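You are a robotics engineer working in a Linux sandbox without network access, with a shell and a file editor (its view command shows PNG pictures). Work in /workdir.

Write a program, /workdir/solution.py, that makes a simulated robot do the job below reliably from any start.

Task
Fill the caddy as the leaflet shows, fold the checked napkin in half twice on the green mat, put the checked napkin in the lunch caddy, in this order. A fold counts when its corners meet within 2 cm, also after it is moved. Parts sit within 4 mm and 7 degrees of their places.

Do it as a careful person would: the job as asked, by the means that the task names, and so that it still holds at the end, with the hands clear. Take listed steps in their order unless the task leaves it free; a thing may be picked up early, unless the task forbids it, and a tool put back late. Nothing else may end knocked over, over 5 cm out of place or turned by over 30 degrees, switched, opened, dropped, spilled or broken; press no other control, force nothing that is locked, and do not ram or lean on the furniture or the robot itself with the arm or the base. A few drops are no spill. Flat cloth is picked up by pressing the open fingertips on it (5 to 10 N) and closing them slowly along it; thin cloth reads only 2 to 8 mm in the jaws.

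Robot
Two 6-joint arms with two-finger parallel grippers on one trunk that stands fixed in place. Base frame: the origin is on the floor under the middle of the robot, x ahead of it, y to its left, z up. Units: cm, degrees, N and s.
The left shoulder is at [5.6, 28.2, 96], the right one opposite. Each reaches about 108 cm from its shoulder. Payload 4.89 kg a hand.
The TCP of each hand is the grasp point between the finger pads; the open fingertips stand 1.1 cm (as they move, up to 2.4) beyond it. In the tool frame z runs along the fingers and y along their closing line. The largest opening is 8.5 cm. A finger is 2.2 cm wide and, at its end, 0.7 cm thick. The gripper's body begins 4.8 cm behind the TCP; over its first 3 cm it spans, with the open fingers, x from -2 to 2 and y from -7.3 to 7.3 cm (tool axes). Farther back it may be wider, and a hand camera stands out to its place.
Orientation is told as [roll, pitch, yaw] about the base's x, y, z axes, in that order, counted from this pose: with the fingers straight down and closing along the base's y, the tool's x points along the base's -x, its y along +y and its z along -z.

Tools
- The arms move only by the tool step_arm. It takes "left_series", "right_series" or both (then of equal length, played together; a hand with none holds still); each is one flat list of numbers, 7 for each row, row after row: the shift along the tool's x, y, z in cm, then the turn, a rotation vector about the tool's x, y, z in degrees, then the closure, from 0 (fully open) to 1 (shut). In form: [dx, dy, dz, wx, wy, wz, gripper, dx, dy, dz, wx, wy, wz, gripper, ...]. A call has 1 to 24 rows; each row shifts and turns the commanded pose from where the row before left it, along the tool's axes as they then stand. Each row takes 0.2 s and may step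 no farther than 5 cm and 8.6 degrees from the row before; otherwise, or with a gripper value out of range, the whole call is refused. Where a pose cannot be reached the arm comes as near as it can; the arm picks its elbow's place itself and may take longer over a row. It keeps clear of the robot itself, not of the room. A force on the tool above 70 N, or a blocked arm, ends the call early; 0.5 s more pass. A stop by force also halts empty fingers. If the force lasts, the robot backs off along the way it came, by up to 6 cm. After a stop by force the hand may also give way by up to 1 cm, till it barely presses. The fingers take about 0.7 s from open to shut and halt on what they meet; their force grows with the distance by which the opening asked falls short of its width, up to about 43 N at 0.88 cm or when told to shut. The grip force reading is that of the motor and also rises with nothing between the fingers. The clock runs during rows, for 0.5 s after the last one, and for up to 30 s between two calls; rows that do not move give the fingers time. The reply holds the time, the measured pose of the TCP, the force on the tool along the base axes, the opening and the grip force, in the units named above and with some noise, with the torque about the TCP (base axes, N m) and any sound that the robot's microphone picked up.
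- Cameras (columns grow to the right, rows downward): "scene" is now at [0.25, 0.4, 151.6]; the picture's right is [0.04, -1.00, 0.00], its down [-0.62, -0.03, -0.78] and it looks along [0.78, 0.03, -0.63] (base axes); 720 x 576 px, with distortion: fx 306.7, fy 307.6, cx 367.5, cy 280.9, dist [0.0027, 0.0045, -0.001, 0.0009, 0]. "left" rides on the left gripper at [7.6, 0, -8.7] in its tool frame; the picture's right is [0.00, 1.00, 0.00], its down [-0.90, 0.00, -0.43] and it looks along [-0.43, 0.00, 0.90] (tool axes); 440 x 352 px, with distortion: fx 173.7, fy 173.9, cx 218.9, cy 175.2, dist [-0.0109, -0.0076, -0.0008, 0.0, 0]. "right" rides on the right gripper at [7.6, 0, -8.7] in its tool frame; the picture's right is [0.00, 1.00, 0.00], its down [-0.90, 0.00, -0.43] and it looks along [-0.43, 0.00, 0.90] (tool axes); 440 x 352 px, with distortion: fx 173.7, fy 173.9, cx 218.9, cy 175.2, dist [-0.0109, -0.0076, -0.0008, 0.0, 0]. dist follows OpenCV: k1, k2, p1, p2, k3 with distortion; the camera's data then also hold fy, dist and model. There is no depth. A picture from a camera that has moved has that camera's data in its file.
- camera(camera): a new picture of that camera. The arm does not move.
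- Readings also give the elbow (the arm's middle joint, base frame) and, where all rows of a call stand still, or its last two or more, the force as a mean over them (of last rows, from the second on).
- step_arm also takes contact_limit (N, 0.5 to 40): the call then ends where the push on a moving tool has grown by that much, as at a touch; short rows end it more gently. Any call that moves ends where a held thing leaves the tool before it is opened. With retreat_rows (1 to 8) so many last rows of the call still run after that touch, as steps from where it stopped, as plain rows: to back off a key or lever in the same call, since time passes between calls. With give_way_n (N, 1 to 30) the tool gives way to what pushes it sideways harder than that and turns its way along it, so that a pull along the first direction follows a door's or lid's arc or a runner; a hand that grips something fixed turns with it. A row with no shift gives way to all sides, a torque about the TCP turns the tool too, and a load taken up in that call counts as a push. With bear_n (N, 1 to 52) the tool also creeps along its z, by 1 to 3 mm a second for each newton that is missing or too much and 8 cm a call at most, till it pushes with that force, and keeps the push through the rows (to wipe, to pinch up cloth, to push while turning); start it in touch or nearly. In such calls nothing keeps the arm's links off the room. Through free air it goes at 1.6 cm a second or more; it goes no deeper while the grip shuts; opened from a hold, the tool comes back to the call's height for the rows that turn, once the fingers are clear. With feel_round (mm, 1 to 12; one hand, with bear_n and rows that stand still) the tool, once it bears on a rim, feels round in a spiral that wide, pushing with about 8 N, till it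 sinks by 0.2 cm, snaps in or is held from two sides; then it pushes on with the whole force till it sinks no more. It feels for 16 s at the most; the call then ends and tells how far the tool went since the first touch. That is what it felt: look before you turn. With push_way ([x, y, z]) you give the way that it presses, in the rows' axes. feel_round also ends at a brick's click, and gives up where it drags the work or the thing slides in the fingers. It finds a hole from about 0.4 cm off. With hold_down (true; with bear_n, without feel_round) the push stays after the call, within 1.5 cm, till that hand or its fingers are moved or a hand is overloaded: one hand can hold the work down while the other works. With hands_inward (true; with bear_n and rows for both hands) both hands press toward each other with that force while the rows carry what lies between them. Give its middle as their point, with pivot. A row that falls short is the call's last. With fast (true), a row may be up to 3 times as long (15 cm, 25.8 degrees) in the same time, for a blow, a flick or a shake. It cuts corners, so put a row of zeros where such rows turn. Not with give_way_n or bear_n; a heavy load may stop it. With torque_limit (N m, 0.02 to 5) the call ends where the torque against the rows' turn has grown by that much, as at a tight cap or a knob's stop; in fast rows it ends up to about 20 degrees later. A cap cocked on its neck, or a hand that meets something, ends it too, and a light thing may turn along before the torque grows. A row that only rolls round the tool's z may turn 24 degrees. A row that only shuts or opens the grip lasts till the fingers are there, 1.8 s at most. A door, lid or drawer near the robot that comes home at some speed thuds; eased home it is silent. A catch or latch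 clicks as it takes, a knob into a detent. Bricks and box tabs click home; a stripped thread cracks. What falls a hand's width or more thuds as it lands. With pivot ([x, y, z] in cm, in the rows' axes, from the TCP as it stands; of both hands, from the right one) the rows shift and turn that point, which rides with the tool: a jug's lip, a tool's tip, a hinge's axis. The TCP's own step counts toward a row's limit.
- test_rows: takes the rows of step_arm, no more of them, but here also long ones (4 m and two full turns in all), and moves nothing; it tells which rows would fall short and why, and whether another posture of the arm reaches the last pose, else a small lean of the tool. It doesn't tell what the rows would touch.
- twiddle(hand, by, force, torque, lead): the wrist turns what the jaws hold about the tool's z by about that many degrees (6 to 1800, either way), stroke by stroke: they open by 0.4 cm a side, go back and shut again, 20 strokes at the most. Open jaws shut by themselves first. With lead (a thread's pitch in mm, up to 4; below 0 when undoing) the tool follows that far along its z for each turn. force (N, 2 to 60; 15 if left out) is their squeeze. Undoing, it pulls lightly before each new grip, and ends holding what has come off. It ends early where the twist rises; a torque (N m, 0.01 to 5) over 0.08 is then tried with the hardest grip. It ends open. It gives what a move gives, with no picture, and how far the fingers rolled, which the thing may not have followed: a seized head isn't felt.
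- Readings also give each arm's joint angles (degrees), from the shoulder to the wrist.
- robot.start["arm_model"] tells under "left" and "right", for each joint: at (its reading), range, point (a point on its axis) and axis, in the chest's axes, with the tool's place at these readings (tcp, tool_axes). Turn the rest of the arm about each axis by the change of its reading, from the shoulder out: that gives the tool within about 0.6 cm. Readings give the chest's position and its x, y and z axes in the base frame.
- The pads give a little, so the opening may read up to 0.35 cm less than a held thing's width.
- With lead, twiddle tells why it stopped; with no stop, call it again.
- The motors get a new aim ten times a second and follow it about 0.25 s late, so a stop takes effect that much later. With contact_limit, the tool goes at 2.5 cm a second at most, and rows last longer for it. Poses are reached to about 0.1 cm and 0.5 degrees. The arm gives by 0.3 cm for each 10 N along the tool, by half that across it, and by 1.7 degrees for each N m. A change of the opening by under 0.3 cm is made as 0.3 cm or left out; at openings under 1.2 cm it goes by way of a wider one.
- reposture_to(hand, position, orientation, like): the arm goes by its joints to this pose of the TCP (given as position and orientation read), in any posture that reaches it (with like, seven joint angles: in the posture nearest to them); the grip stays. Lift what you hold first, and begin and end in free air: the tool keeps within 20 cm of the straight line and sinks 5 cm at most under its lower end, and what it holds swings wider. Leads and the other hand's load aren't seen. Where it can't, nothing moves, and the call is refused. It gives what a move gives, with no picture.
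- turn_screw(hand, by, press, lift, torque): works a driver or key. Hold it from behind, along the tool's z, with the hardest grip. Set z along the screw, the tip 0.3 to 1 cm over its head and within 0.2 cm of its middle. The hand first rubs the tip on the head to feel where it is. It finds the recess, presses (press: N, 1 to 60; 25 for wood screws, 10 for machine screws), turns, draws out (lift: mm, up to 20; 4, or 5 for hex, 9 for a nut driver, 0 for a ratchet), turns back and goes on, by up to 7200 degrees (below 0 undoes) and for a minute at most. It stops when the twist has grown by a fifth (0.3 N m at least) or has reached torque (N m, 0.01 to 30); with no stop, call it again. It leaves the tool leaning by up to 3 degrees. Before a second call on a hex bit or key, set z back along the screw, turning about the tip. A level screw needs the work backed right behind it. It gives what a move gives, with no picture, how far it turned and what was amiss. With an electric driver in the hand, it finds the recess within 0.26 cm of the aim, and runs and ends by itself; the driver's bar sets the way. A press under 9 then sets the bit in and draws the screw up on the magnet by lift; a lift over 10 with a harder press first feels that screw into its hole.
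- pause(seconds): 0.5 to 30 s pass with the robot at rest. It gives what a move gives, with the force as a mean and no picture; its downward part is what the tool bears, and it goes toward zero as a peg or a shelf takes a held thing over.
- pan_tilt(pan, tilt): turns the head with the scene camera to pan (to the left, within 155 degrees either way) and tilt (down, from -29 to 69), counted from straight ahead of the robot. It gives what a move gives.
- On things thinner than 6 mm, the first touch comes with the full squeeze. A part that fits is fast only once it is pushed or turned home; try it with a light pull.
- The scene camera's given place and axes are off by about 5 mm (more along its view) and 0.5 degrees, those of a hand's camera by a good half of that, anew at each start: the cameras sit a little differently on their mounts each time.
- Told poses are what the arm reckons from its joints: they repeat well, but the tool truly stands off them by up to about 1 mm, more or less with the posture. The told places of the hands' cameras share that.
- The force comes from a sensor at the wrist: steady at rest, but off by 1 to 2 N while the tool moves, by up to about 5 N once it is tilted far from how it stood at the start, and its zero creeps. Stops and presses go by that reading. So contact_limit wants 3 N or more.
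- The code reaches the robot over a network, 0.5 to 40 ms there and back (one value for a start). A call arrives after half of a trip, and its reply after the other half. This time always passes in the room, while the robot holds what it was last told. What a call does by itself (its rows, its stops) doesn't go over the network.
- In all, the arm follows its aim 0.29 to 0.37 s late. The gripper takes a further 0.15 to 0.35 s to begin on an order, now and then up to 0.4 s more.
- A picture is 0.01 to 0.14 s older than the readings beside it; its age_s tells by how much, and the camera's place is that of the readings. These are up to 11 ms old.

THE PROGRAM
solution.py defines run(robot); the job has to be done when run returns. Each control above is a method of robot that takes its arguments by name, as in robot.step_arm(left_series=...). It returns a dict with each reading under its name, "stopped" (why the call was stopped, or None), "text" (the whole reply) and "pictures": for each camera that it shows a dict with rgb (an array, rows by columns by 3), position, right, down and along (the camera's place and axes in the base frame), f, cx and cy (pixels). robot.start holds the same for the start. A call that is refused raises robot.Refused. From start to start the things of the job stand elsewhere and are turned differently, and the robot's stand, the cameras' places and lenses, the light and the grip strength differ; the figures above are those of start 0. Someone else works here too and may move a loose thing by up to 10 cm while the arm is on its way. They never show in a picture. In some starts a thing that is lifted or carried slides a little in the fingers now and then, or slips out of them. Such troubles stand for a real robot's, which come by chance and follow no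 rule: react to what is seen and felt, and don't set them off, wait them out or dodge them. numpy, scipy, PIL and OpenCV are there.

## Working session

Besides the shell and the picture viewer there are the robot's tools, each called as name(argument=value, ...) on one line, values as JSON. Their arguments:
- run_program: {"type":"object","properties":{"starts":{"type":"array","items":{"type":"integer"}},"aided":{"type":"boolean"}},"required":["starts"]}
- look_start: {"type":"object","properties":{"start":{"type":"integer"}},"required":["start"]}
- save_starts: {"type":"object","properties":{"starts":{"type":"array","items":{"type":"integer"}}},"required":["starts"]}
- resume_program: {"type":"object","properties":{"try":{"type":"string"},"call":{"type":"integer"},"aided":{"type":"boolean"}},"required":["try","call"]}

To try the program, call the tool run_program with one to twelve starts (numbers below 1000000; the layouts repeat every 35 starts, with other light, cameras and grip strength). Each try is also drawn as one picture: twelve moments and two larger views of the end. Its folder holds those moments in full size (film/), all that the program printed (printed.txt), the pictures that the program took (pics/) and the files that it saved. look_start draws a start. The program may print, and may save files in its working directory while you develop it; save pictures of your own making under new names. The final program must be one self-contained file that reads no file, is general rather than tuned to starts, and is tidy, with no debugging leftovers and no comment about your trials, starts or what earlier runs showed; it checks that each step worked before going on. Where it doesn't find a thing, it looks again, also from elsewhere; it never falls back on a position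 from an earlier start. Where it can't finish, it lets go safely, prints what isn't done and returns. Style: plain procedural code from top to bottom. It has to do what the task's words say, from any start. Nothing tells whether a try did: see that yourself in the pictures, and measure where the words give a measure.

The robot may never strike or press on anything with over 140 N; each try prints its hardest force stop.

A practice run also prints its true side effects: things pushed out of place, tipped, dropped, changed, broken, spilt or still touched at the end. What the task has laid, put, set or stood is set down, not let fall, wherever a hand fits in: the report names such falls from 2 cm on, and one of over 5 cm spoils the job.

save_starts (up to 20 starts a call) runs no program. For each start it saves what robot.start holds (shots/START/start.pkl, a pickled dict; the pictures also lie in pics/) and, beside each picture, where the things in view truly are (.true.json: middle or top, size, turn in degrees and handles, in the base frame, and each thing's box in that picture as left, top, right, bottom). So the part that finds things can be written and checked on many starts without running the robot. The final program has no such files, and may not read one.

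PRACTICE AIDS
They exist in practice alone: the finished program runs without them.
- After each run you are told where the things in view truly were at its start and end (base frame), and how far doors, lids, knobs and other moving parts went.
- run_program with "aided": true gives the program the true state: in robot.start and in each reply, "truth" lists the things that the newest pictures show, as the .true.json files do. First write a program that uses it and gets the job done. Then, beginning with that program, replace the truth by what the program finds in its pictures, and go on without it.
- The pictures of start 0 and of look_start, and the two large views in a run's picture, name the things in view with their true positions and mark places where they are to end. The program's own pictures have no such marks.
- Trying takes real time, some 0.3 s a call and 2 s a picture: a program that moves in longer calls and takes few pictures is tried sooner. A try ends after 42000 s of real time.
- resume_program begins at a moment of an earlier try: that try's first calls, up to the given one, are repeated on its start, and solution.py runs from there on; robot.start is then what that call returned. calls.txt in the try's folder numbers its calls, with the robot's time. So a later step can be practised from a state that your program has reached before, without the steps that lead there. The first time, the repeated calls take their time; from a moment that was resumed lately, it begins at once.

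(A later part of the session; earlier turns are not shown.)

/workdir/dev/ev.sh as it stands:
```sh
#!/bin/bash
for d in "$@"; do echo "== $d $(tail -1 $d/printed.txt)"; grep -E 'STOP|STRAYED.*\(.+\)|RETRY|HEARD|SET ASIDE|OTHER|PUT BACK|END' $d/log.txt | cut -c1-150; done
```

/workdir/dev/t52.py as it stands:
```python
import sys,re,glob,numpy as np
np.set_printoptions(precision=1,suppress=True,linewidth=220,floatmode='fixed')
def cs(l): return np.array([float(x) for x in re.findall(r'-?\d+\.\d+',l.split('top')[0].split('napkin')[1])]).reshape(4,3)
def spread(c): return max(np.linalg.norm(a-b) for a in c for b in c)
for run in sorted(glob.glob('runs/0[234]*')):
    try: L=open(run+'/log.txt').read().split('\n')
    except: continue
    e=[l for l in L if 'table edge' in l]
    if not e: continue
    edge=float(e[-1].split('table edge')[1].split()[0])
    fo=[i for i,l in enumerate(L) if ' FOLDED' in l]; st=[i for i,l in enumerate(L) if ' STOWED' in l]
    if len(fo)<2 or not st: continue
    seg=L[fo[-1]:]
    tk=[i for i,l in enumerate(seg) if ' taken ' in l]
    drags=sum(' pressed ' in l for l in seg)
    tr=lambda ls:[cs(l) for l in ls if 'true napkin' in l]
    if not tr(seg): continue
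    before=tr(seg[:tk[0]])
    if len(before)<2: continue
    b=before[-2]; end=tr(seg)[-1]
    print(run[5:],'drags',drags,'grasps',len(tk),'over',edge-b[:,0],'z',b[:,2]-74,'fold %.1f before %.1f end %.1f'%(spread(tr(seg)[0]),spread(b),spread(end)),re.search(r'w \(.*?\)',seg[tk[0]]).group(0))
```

```bash
cd /workdir && dev/ev.sh runs/046_*; python dev/t52.py | grep ^046; python dev/t32.py runs/046_*; head -230 runs/046_start636/log.txt | cut -c1-190
```

```text
== runs/046_start630 Done.
308  540.5 END real 1027.26
== runs/046_start631 Done.
307  532.2 END real 987.34
== runs/046_start632 Done.
301  514.6 END real 957.94
== runs/046_start633 Done.
 77  138.1 RETRY cup
329  579.3 END real 1045.25
== runs/046_start634 Done.
299  530.0 END real 982.25
== runs/046_start635 Done.
132  237.5 RETRY pepper
305  531.8 STOP stopped in row 3 (left hand): the held thing left the tool; the commanded pose is now the measured one
333  581.4 END real 1041.13
== runs/046_start636 Done.
 46   81.3 STOP stopped in row 5 (right hand): the held thing left the tool; the commanded pose is now the measured one
 47   81.3 RETRY cup
 84  158.3 STOP stopped in row 8 (right hand): the held thing left the tool; the commanded pose is now the measured one
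 85  158.3 RETRY cup
104  193.4 RETRY cup
140  258.4 RETRY cup
160  295.5 RETRY cup
178  331.5 RETRY cup
197  367.0 RETRY cup
435  777.9 STOP stopped in row 3 (left hand): the held thing left the tool; the commanded pose is now the measured one
463  827.4 END real 1272.74
== runs/046_start637 Done.
302  536.2 END real 1020.02
== runs/046_start638 Done.
 22   33.8 RETRY cup
324  566.8 END real 1022.60
== runs/046_start639 Done.
 60  107.3 RETRY cup
323  573.4 END real 1018.20
== runs/046_start640 Done.
 62  111.7 RETRY cup
167  304.2 RETRY dill
351  615.6 END real 1084.10
== runs/046_start641 Done.
154  275.1 STOP stopped in row 6 (right hand): the held thing left the tool; the commanded pose is now the measured one
155  275.1 RETRY matches
188  342.1 RETRY matches
346  600.1 END real 1061.01
046_start630 drags 1 grasps 1 over [2.1 2.1 2.1 2.0] z [-0.2 -0.1 -0.1 -0.3] fold 0.6 before 0.6 end 0.8 w (0.31 0.40)
046_start631 drags 1 grasps 1 over [1.6 2.1 1.8 1.5] z [-0.3 -0.2 -0.1 -0.3] fold 1.4 before 0.8 end 0.7 w (0.20 0.20)
046_start632 drags 1 grasps 1 over [1.8 2.2 2.2 1.6] z [-0.5 -0.3 -0.3 -0.4] fold 0.9 before 0.9 end 0.7 w (0.19 0.19)
046_start633 drags 2 grasps 1 over [2.5 2.6 2.5 2.3] z [-0.7 -0.6  0.0 -0.7] fold 0.5 before 0.8 end 0.4 w (0.20 0.20)
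046_start634 drags 1 grasps 1 over [2.1 1.5 1.2 1.9] z [-0.1  0.2  0.7 -0.3] fold 2.3 before 1.9 end 1.6 w (0.19 0.19)
046_start635 drags 1 grasps 1 over [1.6 2.3 2.4 1.6] z [-0.3 -0.3 -0.2 -0.3] fold 0.9 before 0.9 end 0.9 w (0.22 0.30)
046_start636 drags 1 grasps 1 over [1.9 1.6 1.7 1.9] z [-0.4  0.0  0.0 -0.4] fold 1.0 before 0.7 end 0.8 w (0.32 0.36)
046_start637 drags 1 grasps 1 over [2.0 1.8 1.8 1.9] z [-0.3  0.1  0.4 -0.3] fold 1.2 before 1.3 end 0.9 w (0.28 0.28)
046_start638 drags 2 grasps 1 over [1.8 2.2 2.2 1.8] z [-0.4 -0.4 -0.2 -0.5] fold 0.6 before 0.6 end 0.6 w (0.25 0.21)
046_start639 drags 1 grasps 1 over [2.1 1.6 1.6 2.1] z [-0.4  0.3  0.3 -0.5] fold 1.3 before 1.3 end 1.1 w (0.24 0.20)
046_start640 drags 2 grasps 1 over [2.0 2.4 2.3 1.8] z [-0.4 -0.3 -0.2 -0.4] fold 0.9 before 0.9 end 0.9 w (0.29 0.21)
046_start641 drags 1 grasps 1 over [1.7 2.2 1.8 1.5] z [-0.4 -0.1  0.0 -0.3] fold 1.2 before 1.2 end 1.0 w (0.20 0.20)
630 [-0.3 -0.2 -0.4  0.3] [-0.1  0.1  0.2  0.1  0.2  0.5 -0.1  0.5] [ 0.3 -0.2 -0.2  0.2 -0.2 -0.3  0.3 -0.7  0.8]
631 [-0.1 -0.2 -0.3  0.2] [ 0.4 -0.1  0.3 -0.2  0.2  0.4  0.3  0.5] [-0.4  0.1 -0.2  0.3 -0.2 -0.4 -0.4 -0.6  0.7]
632 [-0.4 -0.3 -0.3  0.1] [ 0.4  0.0  0.6  0.4  0.2  0.7  0.0  0.3] [-0.2  0.0 -0.2 -0.1 -0.1 -0.6 -0.1 -0.5  0.7]
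633 [-0.1 -0.2 -0.4  0.0] [ 0.0  0.0  0.1 -0.1  0.3  0.3  0.2  0.4] [ 0.0 -0.1 -0.3  0.0 -0.1 -0.2  0.2 -0.3  0.4]
634 [-0.3 -0.2 -1.1  0.2] [-0.7  1.3 -0.6  0.7  0.1  0.4  0.0  1.0] [ 0.9 -1.0  0.6 -0.3 -0.1 -0.4  0.2 -1.1  1.6]
635 [-0.3 -0.4 -0.4  0.1] [ 0.7  0.0  0.7  0.1  0.0  0.6  0.0  0.5] [-0.4  0.0 -0.5  0.2  0.0 -0.5  0.1 -0.7  0.9]
636 [-0.4 -0.3 -0.5  0.2] [-0.5  0.3 -0.6  0.3 -0.1  0.4  0.0  0.4] [ 0.8 -0.1  0.4  0.1 -0.2 -0.3  0.2 -0.5  0.8]
637 [-0.9 -0.1 -1.0  0.0] [-0.2  0.5 -0.1  0.3  0.2  0.7  0.1  0.9] [ 0.3 -0.3  0.3  0.1  0.0 -0.5  0.0 -0.9  0.9]
638 [-0.1 -0.3 -0.5  0.1] [ 0.4  0.2  0.2 -0.1 -0.1  0.3  0.1  0.6] [-0.4 -0.1 -0.1  0.3  0.1 -0.2 -0.2 -0.6  0.6]
639 [-0.8 -0.3 -0.8  0.1] [-0.5  0.5 -0.4  0.3  0.0  0.6 -0.1  0.8] [ 0.8 -0.4  0.8  0.3  0.0 -0.4  0.0 -1.1  1.1]
640 [-0.6 -0.3 -0.7  0.3] [ 0.3 -0.2  0.6  0.2  0.2  0.9 -0.1  0.5] [-0.2  0.1  0.0  0.2  0.4 -0.5  0.2 -0.6  0.9]
641 [-0.3 -0.1 -0.5  0.3] [ 0.5  0.6  0.2  0.3  0.1  0.4  0.4  0.7] [-0.2 -0.5  0.1  0.0 -0.1 -0.3 -0.4 -0.8  1.0]
1down mean [-2.63 -0.28 -2.77  0.18] sd [ 0.27  0.09  0.30  0.11]
1fold mean [-0.38 -0.24 -0.57  0.16] sd [ 0.25  0.09  0.26  0.10]
2down mean [-2.16  0.28 -2.02  0.21  0.12  0.53 -0.02  0.59] sd [ 0.41  0.39  0.43  0.20  0.14  0.17  0.04  0.21]
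2fold mean [ 0.06  0.27  0.10  0.19  0.11  0.52  0.07  0.59] sd [ 0.44  0.40  0.43  0.24  0.13  0.18  0.15  0.21]
3taken mean [-0.05 -0.18 -0.15  0.12 -0.13 -0.43 -0.03 -0.73  0.89] sd [ 0.35  0.33  0.30  0.17  0.09  0.16  0.16  0.23  0.24]
3stowed mean [ 0.11 -0.21  0.06  0.11 -0.04 -0.38  0.01 -0.70  0.87] sd [ 0.48  0.30  0.38  0.18  0.16  0.12  0.23  0.23  0.29]
  3    4.0 spot_caddy (1.48 [81.  -8.5  0. ])
  3    4.0 track [80.55 -8.18 -0.11] 0.97
 13   16.6 calibrate [80.43 -8.09  0.15 73.93  0.13 -0.02 -0.21  0.19  0.01 -0.21] 0.99
 13   16.6 track [80.42 -8.07  0.1 ] 0.99
 13   16.6 track [80.42 -8.09  0.11] 1.00
 13   16.6 track [80.42 -8.07  0.1 ] 0.99
 17   23.1   cand oil [ 81.59 -23.84  73.93] 0.84 TAKEN
 17   23.1   cand cup [71.8  17.21 73.93] 0.80 TAKEN
 17   23.1   cand matches [ 71.28 -33.08  73.93] 0.78 TAKEN
 17   23.1   cand cup [78.09  8.84 73.93] 0.73 TAKEN
 17   23.1   cand cup [ 83.22 -34.36  73.93] 0.72 TAKEN
 17   23.1   cand cup [ 68.95 -26.01  73.93] 0.63 TAKEN
 17   23.1   cand dill [79.46 16.21 73.93] 0.48 TAKEN
 17   23.1   cand pepper [84.43  7.7  73.93] 0.44 TAKEN
 17   23.1   suspect salt [66.62  7.53 75.49] 0.72
 17   23.1   suspect salt [79.42 33.93 75.49] 0.31
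 17   23.1   suspect salt [79.42 27.53 75.49] 0.29
 24   33.5     both (([66.    7.23 77.06] [-0.01  0.01 -1.  ] 0.54 0.65 -0.94) ([65.98  7.23 77.21] [0. 0. 1.] 0.72 0.72 0.95))
 24   33.5     both (([65.4   7.81 77.54] [ 0.24 -0.26  0.93] 0.46 0.46 0.28) ([65.33  7.9  77.3 ] [-0.26  0.27 -0.93] 0.35 0.45 -0.77))
 24   33.5     both (([65.4   8.19 77.86] [ 0.24 -0.47  0.85] 0.42 0.26 0.27) ([65.35  8.26 77.73] [-0.25  0.48 -0.84] 0.38 0.22 -0.61))
 24   33.5     both (([66.49  6.6  77.6 ] [-0.26  0.28  0.92] 0.48 0.32 0.81) ([66.78  6.25 77.42] [ 0.3  -0.38 -0.87] 0.38 0.37 -0.86))
 24   33.5     both (([66.35  7.41 78.09] [-0.24 -0.16  0.96] 0.43 0.46 0.87) ([66.61  7.7  78.18] [ 0.37  0.29 -0.88] 0.45 0.37 -0.79))
 24   33.5     both (([66.08  7.45 78.26] [-0.17 -0.19  0.97] 0.39 0.51 0.77) ([66.52  7.76 78.25] [ 0.35  0.32 -0.88] 0.48 0.34 -0.78))
 24   33.5 CLOSE salt [66.62  7.53 75.49] -> [65.98  7.24 77.28] [0. 0. 1.] 0.69
 24   33.5 LOOSE ((oil [ 81.59 -23.84] 1.00) (cup [71.8  17.21] 1.00) (matches [ 71.28 -33.08] 1.00) (cup [78.09  8.84] 1.00) (cup [ 83.22 -34.36] 1.00) (cup [ 68.95 -26.01] 1.00) (dill [79.
 24   33.5 PLAN cup ([71.8  17.21 73.93] (20 10 10))
 26   41.1 there cup [0.03 0.02 0.  ] 0.73 0.91
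 28   46.3    true cup (71.90 17.30 76.50) rel [ 0.09  0.11 -2.28] tilt 0 yaw -85.00
 28   46.3 there cup [-0.    0.02  0.  ] 0.77 0.99
 29   48.4 grip 5.36 21.60
 29   48.4 carry cup height 7.60 bend [81.41 -0.06 10.12]
 32   54.2    true cup (94.60 -0.60 84.10) rel [ 0.15  0.06 -2.24] tilt 0 yaw -85.00
 32   54.2 held cup [ 0.03  0.02  0.03 -0.38  0.01] 0.82 steady 0.78
 32   54.2 track [80.42 -8.1   0.17] 0.98
 34   61.4 lowered cup short 0.01 (-0.80 -1.10 2.10) 5.36
 40   69.0 sits cup [0.05 0.03 0.  ] 0.85 (0.95 1.00)
 40   69.0 PLAN cup ([ 83.22 -34.36  73.93] (20 15 10))
 42   72.4 there cup [-0.11 -0.03  0.  ] 0.72 0.99
 44   77.6    true cup (83.20 -34.30 76.50) rel [ 0.18  0.01 -2.32] tilt 0 yaw -63.00
 44   77.6 there cup [0.01 0.04 0.  ] 0.76 1.00
 45   79.8 grip 5.28 21.10
 45   79.8 carry cup height 10.20 bend [ 67.46 -24.14  12.45]
 46   81.3 STOP stopped in row 5 (right hand): the held thing left the tool; the commanded pose is now the measured one
 47   81.3 RETRY cup
 50   87.6 track [80.41 -8.06  0.09] 0.98
 54   93.2   cand oil [ 81.6  -23.83  73.93] 0.82 TAKEN
 54   93.2   cand matches [ 71.29 -33.08  73.93] 0.82 TAKEN
 54   93.2   cand cup [ 83.69 -34.64  73.93] 0.74 TAKEN
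 54   93.2   cand cup [78.09  8.85 73.93] 0.65 TAKEN
 54   93.2   cand cup [ 68.96 -25.99  73.93] 0.63 TAKEN
 54   93.2   cand dill [79.45 16.23 73.93] 0.49 TAKEN
 54   93.2   cand pepper [84.44  7.73 73.93] 0.45 TAKEN
 54   93.2   cand salt [66.21  8.06 73.93] 0.22 
 54   93.2   suspect salt [66.61  7.54 75.49] 0.73
 54   93.2   suspect salt [65.41 11.94 75.49] 0.12
 60  102.4     both (([66.01  7.23 77.04] [-0.01  0.01 -1.  ] 0.60 0.63 -0.89) ([65.98  7.24 77.19] [0. 0. 1.] 0.72 0.74 0.93))
 60  102.4     both (([65.17  8.18 77.72] [ 0.32 -0.41  0.85] 0.56 0.29 0.70) ([65.12  8.34 77.44] [-0.32  0.41 -0.85] 0.38 0.28 -0.86))
 60  102.4     both (([65.47  8.39 77.66] [ 0.21 -0.47  0.85] 0.49 0.22 0.74) ([65.67  7.9  77.25] [-0.08  0.22 -0.97] 0.36 0.39 -0.59))
 60  102.4     both (([67.15  5.97 77.95] [-0.48  0.49  0.73] 0.48 0.24 0.00) ([67.41  5.69 77.5 ] [ 0.48 -0.48 -0.74] 0.39 0.16 0.00))
 60  102.4     both (([66.27  7.37 78.15] [-0.25 -0.13  0.96] 0.39 0.49 0.86) ([66.56  7.61 78.36] [ 0.4   0.26 -0.88] 0.43 0.40 -0.75))
 60  102.4     both (([66.7   6.32 77.73] [-0.33  0.38  0.87] 0.43 0.23 0.85) ([66.71  6.42 77.3 ] [ 0.27 -0.34 -0.9 ] 0.39 0.38 -0.86))
 60  102.4 CLOSE salt [66.21  8.06 73.93] -> [65.97  7.25 77.28] [0. 0. 1.] 0.69
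 60  102.4 LOOSE ((oil [ 81.6  -23.83] 1.00) (matches [ 71.29 -33.08] 1.00) (cup [ 83.69 -34.64] 1.00) (cup [78.09  8.85] 1.00) (cup [ 68.96 -25.99] 1.00) (dill [79.45 16.23] 1.00) (pepper [
 60  102.4 PLAN cup ([ 83.69 -34.64  73.93] (20 -25 10))
 63  112.4 there cup [-0.11 -0.03  0.  ] 0.76 0.70
 65  117.6    true cup (83.70 -34.60 76.50) rel [ 0.11  0.02 -2.26] tilt 0 yaw -81.00
 65  117.6 there cup [0.02 0.05 0.  ] 0.78 0.91
 66  119.9 grip 5.32 21.20
 66  119.9 carry cup height 10.20 bend [ 67.44 -24.08  -7.58]
 69  127.2    true cup (94.50 -8.00 86.60) rel [ 0.05  0.02 -2.3 ] tilt 0 yaw -46.00
 69  127.2 held cup [ 0.03  0.01  0.01 -0.43 -0.01] 0.87 steady 0.83
 69  127.2 track [80.43 -8.09  0.15] 0.97
 71  135.5 lowered cup short 0.03 (-1.40 -1.20 2.00) 5.32
 77  142.9 sits cup [0.06 0.02 0.  ] 0.86 (0.99 1.00)
 77  142.9 PLAN cup ([ 68.96 -25.99  73.93] (20 -25 10))
 79  146.8 there cup [-0.02 -0.    0.  ] 0.73 0.44
 81  152.1    true cup (69.00 -26.00 76.50) rel [ 0.04 -0.04 -2.3 ] tilt 0 yaw -104.00
 81  152.1 there cup [-0.01  0.    0.  ] 0.73 1.00
 82  154.4 grip 5.28 21.20
 82  154.4 carry cup height 8.20 bend [ 81.68 -13.31  -7.68]
 84  158.3 STOP stopped in row 8 (right hand): the held thing left the tool; the commanded pose is now the measured one
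 85  158.3 RETRY cup
 88  163.6    true cup (75.30 -29.30 76.50) rel [  0.89 -21.28 -25.41] tilt 180 yaw 95.00
 88  163.6 track [80.4  -8.07  0.06] 0.98
 90  166.0    true cup (75.30 -29.30 76.50) rel [  2.83  -1.18 -19.4 ] tilt 180 yaw 95.00
 92  169.2    true cup (75.30 -29.30 76.50) rel [  2.84 -39.27 -19.53] tilt 180 yaw 95.00
 92  169.2   cand matches [ 71.28 -33.07  73.93] 0.84 TAKEN
 92  169.2   cand oil [ 81.58 -23.85  73.93] 0.79 TAKEN
 92  169.2   cand cup [78.08  8.84 73.93] 0.69 TAKEN
 92  169.2   cand dill [79.44 16.21 73.93] 0.47 TAKEN
 92  169.2   cand cup [ 75.1  -28.96  73.93] 0.41 TAKEN
 92  169.2   cand pepper [84.44  7.71 73.93] 0.41 TAKEN
 92  169.2   cand salt [66.71  8.09 73.93] 0.16 
 92  169.2   suspect salt [66.6   7.53 75.49] 0.70
 94  173.8    true cup (75.30 -29.30 76.50) rel [ 11.66 -34.74 -12.03] tilt 180 yaw 95.00
 96  175.8    true cup (75.30 -29.30 76.50) rel [ -3.48 -31.1  -11.35] tilt 180 yaw 95.00
 99  179.3    true cup (75.30 -29.30 76.50) rel [ 12.32 -50.52 -11.45] tilt 180 yaw 95.00
 99  179.3     both (([65.99  7.21 77.06] [-0.01  0.01 -1.  ] 0.59 0.64 -0.82) ([65.98  7.23 77.23] [0. 0. 1.] 0.72 0.67 0.90))
 99  179.3     both (([65.23  8.2  77.74] [ 0.3  -0.43  0.85] 0.54 0.29 0.85) ([65.09  8.45 77.59] [-0.26  0.38 -0.89] 0.38 0.16 -0.83))
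 99  179.3     both (([67.63  5.55 77.19] [-0.44  0.51  0.74] 0.42 0.20 0.00) ([67.72  5.36 76.95] [ 0.43 -0.5  -0.75] 0.42 0.07 0.00))
 99  179.3     both (([65.5   7.89 77.31] [ 0.17 -0.23  0.96] 0.45 0.45 0.21) ([65.46  7.95 77.17] [-0.15  0.22 -0.96] 0.43 0.39 -0.81))
 99  179.3     both (([66.64  6.3  77.72] [-0.3   0.4   0.87] 0.41 0.25 0.86) ([66.71  6.23 77.89] [ 0.22 -0.27 -0.94] 0.35 0.31 -0.88))
 99  179.3     both (([66.93  6.42 77.85] [-0.42  0.34  0.84] 0.45 0.16 0.94) ([67.13  6.39 78.26] [ 0.36 -0.27 -0.89] 0.38 0.28 -0.91))
 99  179.3 CLOSE salt [66.71  8.09 73.93] -> [65.97  7.24 77.28] [0. 0. 1.] 0.69
 99  179.3 LOOSE ((matches [ 71.28 -33.07] 1.00) (oil [ 81.58 -23.85] 1.00) (cup [78.08  8.84] 1.00) (dill [79.44 16.21] 1.00) (cup [ 75.1  -28.96] 1.00) (pepper [84.44  7.71] 1.00) (salt [6
 99  179.3 PLAN cup ([ 75.1  -28.96  73.93] (20 45 10))
101  188.1    true cup (75.30 -29.30 76.50) rel [  0.08  -0.35 -12.88] tilt 180 yaw 95.00
101  188.1 there cup [-0.12 -0.51  0.  ] 0.53 0.80
103  193.4    true matches (71.30 -33.10 77.80) rel [-3.74 -3.66 -1.01] tilt 0 yaw -74.00
103  193.4    true cup (75.30 -29.30 76.50) rel [ 0.26  0.14 -2.31] tilt 180 yaw 95.00
103  193.4 there cup [-0.5 -0.5  0. ] 0.00 0.00
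104  193.4 RETRY cup
107  200.0    true cup (75.30 -29.30 76.50) rel [  0.86 -21.25 -25.41] tilt 180 yaw 95.00
107  200.0 track [80.42 -8.04  0.13] 0.98
109  202.5    true cup (75.30 -29.30 76.50) rel [  2.8   -1.2  -19.42] tilt 180 yaw 95.00
111  205.7    true cup (75.30 -29.30 76.50) rel [  3.02 -39.27 -19.39] tilt 180 yaw 95.00
111  205.7   cand oil [ 81.59 -23.84  73.93] 0.77 TAKEN
111  205.7   cand cup [78.1   8.85 73.93] 0.71 TAKEN
111  205.7   cand matches [ 71.3  -33.08  73.93] 0.71 TAKEN
111  205.7   cand pepper [84.43  7.7  73.93] 0.49 TAKEN
111  205.7   cand dill [79.47 16.23 73.93] 0.49 TAKEN
111  205.7   cand cup [ 74.89 -29.33  73.93] 0.39 TAKEN
111  205.7   cand salt [66.76  8.14 73.93] 0.12 
111  205.7   suspect salt [66.62  7.56 75.49] 0.70
111  205.7   suspect salt [ 85.82 -39.24  75.49] 0.13
113  210.3    true cup (75.30 -29.30 76.50) rel [ 11.59 -34.79 -11.94] tilt 180 yaw 95.00
115  212.4    true cup (75.30 -29.30 76.50) rel [ -3.5  -31.23 -11.35] tilt 180 yaw 95.00
118  215.9    true cup (75.30 -29.30 76.50) rel [ 12.34 -50.44 -11.54] tilt 180 yaw 95.00
118  215.9     both (([65.99  7.21 77.05] [-0.01  0.01 -1.  ] 0.51 0.66 -0.86) ([65.97  7.22 77.22] [0. 0. 1.] 0.72 0.70 0.90))
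118  215.9     both (([65.25  8.04 77.73] [ 0.3  -0.37  0.88] 0.45 0.33 0.28) ([65.65  7.76 77.3 ] [-0.1   0.19 -0.98] 0.45 0.38 -0.32))
118  215.9     both (([67.57  5.68 77.29] [-0.44  0.51  0.74] 0.44 0.21 0.01) ([67.76  5.53 77.05] [ 0.47 -0.46 -0.75] 0.46 0.04 0.01))
118  215.9     both (([66.47  6.55 77.6 ] [-0.26  0.29  0.92] 0.45 0.33 0.80) ([66.51  6.52 77.44] [ 0.25 -0.29 -0.92] 0.36 0.47 -0.87))
118  215.9     both (([66.48  7.58 78.12] [-0.32 -0.21  0.92] 0.44 0.31 0.80) ([66.56  7.73 78.01] [ 0.34  0.28 -0.9 ] 0.42 0.36 -0.84))
118  215.9     both (([65.69  7.74 77.39] [ 0.1  -0.21  0.97] 0.48 0.48 0.36) ([65.66  7.74 77.32] [-0.11  0.19 -0.98] 0.43 0.42 -0.33))
118  215.9 CLOSE salt [66.76  8.14 73.93] -> [65.96  7.24 77.28] [0. 0. 1.] 0.66
118  215.9 LOOSE ((oil [ 81.59 -23.84] 1.00) (cup [78.1   8.85] 1.00) (matches [ 71.3  -33.08] 1.00) (pepper [84.43  7.7 ] 1.00) (dill [79.47 16.23] 1.00) (cup [ 74.89 -29.33] 1.00) (salt [6
118  215.9 PLAN cup ([78.1   8.85 73.93] (20 35 10))
120  223.2    true cup (75.30 -29.30 76.50) rel [ -2.77 -38.09 -12.84] tilt 180 yaw 95.00
120  223.2 there cup [ 0.03 -0.04  0.  ] 0.74 0.99
122  228.4    true cup (78.20 8.80 76.50) rel [ 0.08 -0.09 -2.37] tilt 0 yaw -99.00
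122  228.4    true cup (75.30 -29.30 76.50) rel [ -2.82 -38.19  -2.37] tilt 180 yaw 95.00
122  228.4 there cup [-0.    0.01  0.  ] 0.72 0.99
123  230.8 grip 5.40 21.60
123  230.8 carry cup height 8.20 bend [74.4  -0.06 22.48]
126  236.3    true cup (94.40 -0.60 84.60) rel [-0.08  0.01 -2.39] tilt 1 yaw -120.00
126  236.3    true cup (75.30 -29.30 76.50) rel [-19.18 -28.69 -10.49] tilt 180 yaw 95.00
126  236.3 held cup [ 0.    0.03  0.18 -1.1   0.02] 0.87 steady 0.83
126  236.3 track [80.46 -8.09  0.18] 0.98
129  242.5 lowered cup short 0.01 (-1.30 -0.50 3.40) 5.36
133  246.9    true cup (75.30 -29.30 76.50) rel [-19.15 -28.64 -14.45] tilt 180 yaw 95.00
135  250.0    true cup (75.30 -29.30 76.50) rel [-19.18 -28.6  -14.41] tilt 180 yaw 95.00
135  250.0 sits cup [ 0.01 -0.01  0.  ] 0.91 (0.86 1.00)
135  250.0 PLAN cup ([ 74.89 -29.33  73.93] (20 45 45))
137  253.2    true cup (75.30 -29.30 76.50) rel [  0.45   0.03 -12.84] tilt 180 yaw 95.00
137  253.2 there cup [ 0.18 -0.1   0.  ] 0.38 0.84
139  258.4    true matches (71.30 -33.10 77.80) rel [-3.74 -3.69 -1.04] tilt 0 yaw -74.00
139  258.4    true cup (75.30 -29.30 76.50) rel [ 0.26  0.11 -2.34] tilt 180 yaw 95.00
139  258.4 there cup [-0.5 -0.5  0. ] 0.00 0.00
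140  258.4 RETRY cup
143  265.0    true cup (75.30 -29.30 76.50) rel [  0.82 -21.18 -25.38] tilt 180 yaw 95.00
143  265.0 track [80.41 -8.05  0.07] 0.98
145  267.5    true cup (75.30 -29.30 76.50) rel [  2.88  -1.24 -19.41] tilt 180 yaw 95.00
147  270.7    true cup (75.30 -29.30 76.50) rel [  3.18 -39.25 -19.42] tilt 180 yaw 95.00
147  270.7   cand matches [ 71.31 -33.13  73.93] 0.82 TAKEN
147  270.7   cand oil [ 81.6  -23.86  73.93] 0.80 TAKEN
147  270.7   cand dill [79.44 16.23 73.93] 0.66 TAKEN
147  270.7   cand pepper [84.51  7.73 73.93] 0.52 TAKEN
147  270.7   cand cup [ 74.9  -29.35  73.93] 0.40 TAKEN
147  270.7   suspect salt [66.61  7.55 75.49] 0.71
147  270.7   suspect salt [ 85.41 -39.25  75.49] 0.15
149  275.2    true cup (75.30 -29.30 76.50) rel [ 11.78 -34.29 -11.98] tilt 180 yaw 95.00
151  277.2    true cup (75.30 -29.30 76.50) rel [ -3.32 -30.65 -11.38] tilt 180 yaw 95.00
154  280.8    true cup (75.30 -29.30 76.50) rel [ 12.46 -49.85 -11.34] tilt 180 yaw 95.00
154  280.8     both (([66.01  7.24 77.07] [-0.01  0.01 -1.  ] 0.53 0.62 -0.91) ([65.99  7.23 77.21] [0.   0.01 1.  ] 0.72 0.73 0.93))
154  280.8     both (([65.16  8.23 77.72] [ 0.33 -0.42  0.85] 0.51 0.28 0.83) ([65.47  7.83 77.15] [-0.15  0.18 -0.97] 0.45 0.34 -0.55))
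154  280.8     both (([66.79  6.34 77.62] [-0.31  0.39  0.87] 0.43 0.21 0.90) ([66.61  6.49 77.48] [ 0.28 -0.32 -0.9 ] 0.37 0.42 -0.80))
154  280.8     both (([65.43  8.25 77.88] [ 0.24 -0.49  0.84] 0.44 0.28 0.32) ([65.36  8.29 77.72] [-0.24  0.48 -0.84] 0.36 0.23 -0.79))
154  280.8     both (([66.41  7.49 78.07] [-0.27 -0.19  0.94] 0.39 0.42 0.85) ([66.67  7.78 77.87] [ 0.35  0.3  -0.89] 0.43 0.22 -0.83))
154  280.8     both (([66.    7.45 78.25] [-0.64  0.64  0.43] 0.35 0.47 0.76) ([66.63  6.75 77.86] [ 0.64 -0.6  -0.48] 0.37 0.49 0.05))
154  280.8 CLOSE salt [66.61  7.55 75.49] -> [65.98  7.25 77.28] [0. 0. 1.] 0.63
154  280.8 LOOSE ((matches [ 71.31 -33.13] 1.00) (oil [ 81.6  -23.86] 1.00) (dill [79.44 16.23] 1.00) (pepper [84.51  7.73] 1.00) (cup [ 74.9  -29.35] 1.00) (salt [65.98  7.25] 1.00))
154  280.8 PLAN cup ([ 74.9  -29.35  73.93] (20 45 45))
157  290.2    true cup (75.30 -29.30 76.50) rel [  0.42   0.06 -12.88] tilt 180 yaw 95.00
157  290.2 there cup [ 0.08 -0.1   0.  ] 0.51 0.79
159  295.5    true matches (71.30 -33.10 77.80) rel [-3.61 -3.7  -1.05] tilt 0 yaw -74.00
159  295.5    true cup (75.30 -29.30 76.50) rel [ 0.39  0.1  -2.35] tilt 180 yaw 95.00
159  295.5 there cup [-0.5 -0.5  0. ] 0.00 -0.00
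160  295.5 RETRY cup
163  302.1    true cup (75.30 -29.30 76.50) rel [  1.   -21.24 -25.34] tilt 180 yaw 95.00
163  302.1 track [80.38 -8.08  0.09] 0.98
165  304.6    true cup (75.30 -29.30 76.50) rel [  2.81  -1.18 -19.47] tilt 180 yaw 95.00
167  307.8    true cup (75.30 -29.30 76.50) rel [  3.12 -39.28 -19.5 ] tilt 180 yaw 95.00
167  307.8   cand oil [ 81.58 -23.84  73.93] 0.80 TAKEN
167  307.8   cand matches [ 71.27 -33.07  73.93] 0.80 TAKEN
167  307.8   cand dill [79.42 16.2  73.93] 0.68 TAKEN
167  307.8   cand pepper [84.46  7.7  73.93] 0.47 TAKEN
167  307.8   cand cup [ 75.05 -28.93  73.93] 0.43 TAKEN
167  307.8   cand salt [66.8   8.15 73.93] 0.15 
167  307.8   suspect salt [66.58  7.52 75.49] 0.72
167  307.8   suspect salt [65.38 11.92 75.49] 0.12
169  312.8    true cup (75.30 -29.30 76.50) rel [ 11.58 -34.81 -12.02] tilt 180 yaw 95.00
171  314.8    true cup (75.30 -29.30 76.50) rel [ -3.53 -31.22 -11.43] tilt 180 yaw 95.00
173  317.4    true cup (75.30 -29.30 76.50) rel [ 12.33 -50.48 -11.45] tilt 180 yaw 95.00
173  317.4     both (([65.99  7.22 77.03] [-0.01  0.02 -1.  ] 0.53 0.65 -0.88) ([65.97  7.24 77.23] [-0.  0.  1.] 0.72 0.72 0.92))
173  317.4     both (([65.13  8.11 77.73] [ 0.32 -0.39  0.86] 0.50 0.30 0.81) ([65.12  8.28 77.51] [-0.34  0.39 -0.86] 0.43 0.29 -0.82))
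173  317.4     both (([67.56  5.7  77.32] [-0.44  0.52  0.74] 0.50 0.23 0.03) ([67.56  5.36 77.08] [ 0.44 -0.49 -0.75] 0.48 0.14 0.00))
173  317.4     both (([66.49  6.54 77.62] [-0.27  0.31  0.91] 0.47 0.34 0.82) ([66.61  6.42 77.27] [ 0.25 -0.3  -0.92] 0.38 0.35 -0.91))
173  317.4     both (([65.57  7.82 77.25] [ 0.13 -0.21  0.97] 0.43 0.47 0.21) ([65.54  7.81 77.21] [-0.12  0.19 -0.97] 0.40 0.40 -0.19))
173  317.4     both (([66.22  7.43 78.73] [-0.31 -0.23  0.92] 0.37 0.40 0.56) ([66.34  7.52 78.74] [ 0.42  0.25 -0.87] 0.39 0.43 -0.64))
173  317.4 CLOSE salt [66.8   8.15 73.93] -> [65.96  7.25 77.28] [0. 0. 1.] 0.65
173  317.4 LOOSE ((oil [ 81.58 -23.84] 1.00) (matches [ 71.27 -33.07] 1.00) (dill [79.42 16.2 ] 1.00) (pepper [84.46  7.7 ] 1.00) (cup [ 75.05 -28.93] 1.00) (salt [65.96  7.25] 1.00))
173  317.4 PLAN cup ([ 75.05 -28.93  73.93] (20 45 45))
175  326.2    true cup (75.30 -29.30 76.50) rel [  0.3   -0.31 -12.89] tilt 180 yaw 95.00
175  326.2 there cup [-0.02 -0.53  0.  ] 0.54 0.85
177  331.5    true matches (71.30 -33.10 77.80) rel [-3.66 -3.59 -1.04] tilt 0 yaw -74.00
177  331.5    true cup (75.30 -29.30 76.50) rel [ 0.34  0.21 -2.34] tilt 180 yaw 95.00
177  331.5 there cup [-0.5 -0.5  0. ] 0.00 0.00
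178  331.5 RETRY cup
181  338.1    true cup (75.30 -29.30 76.50) rel [  0.97 -21.32 -25.44] tilt 180 yaw 95.00
181  338.1 track [80.4  -8.07  0.08] 0.97
183  340.5    true cup (75.30 -29.30 76.50) rel [  2.82  -1.18 -19.28] tilt 180 yaw 95.00
185  343.7    true cup (75.30 -29.30 76.50) rel [  3.12 -39.27 -19.43] tilt 180 yaw 95.00
185  343.7   cand oil [ 81.58 -23.85  73.93] 0.82 TAKEN
185  343.7   cand matches [ 71.27 -33.07  73.93] 0.78 TAKEN
185  343.7   cand dill [79.41 16.21 73.93] 0.65 TAKEN
185  343.7   cand pepper [84.47  7.72 73.93] 0.50 TAKEN
185  343.7   cand cup [ 74.84 -29.22  73.93] 0.41 TAKEN
185  343.7   cand salt [66.7   8.13 73.93] 0.15 
185  343.7   suspect salt [66.6   7.53 75.49] 0.71
185  343.7   suspect salt [ 85.8  -39.27  75.49] 0.14
```

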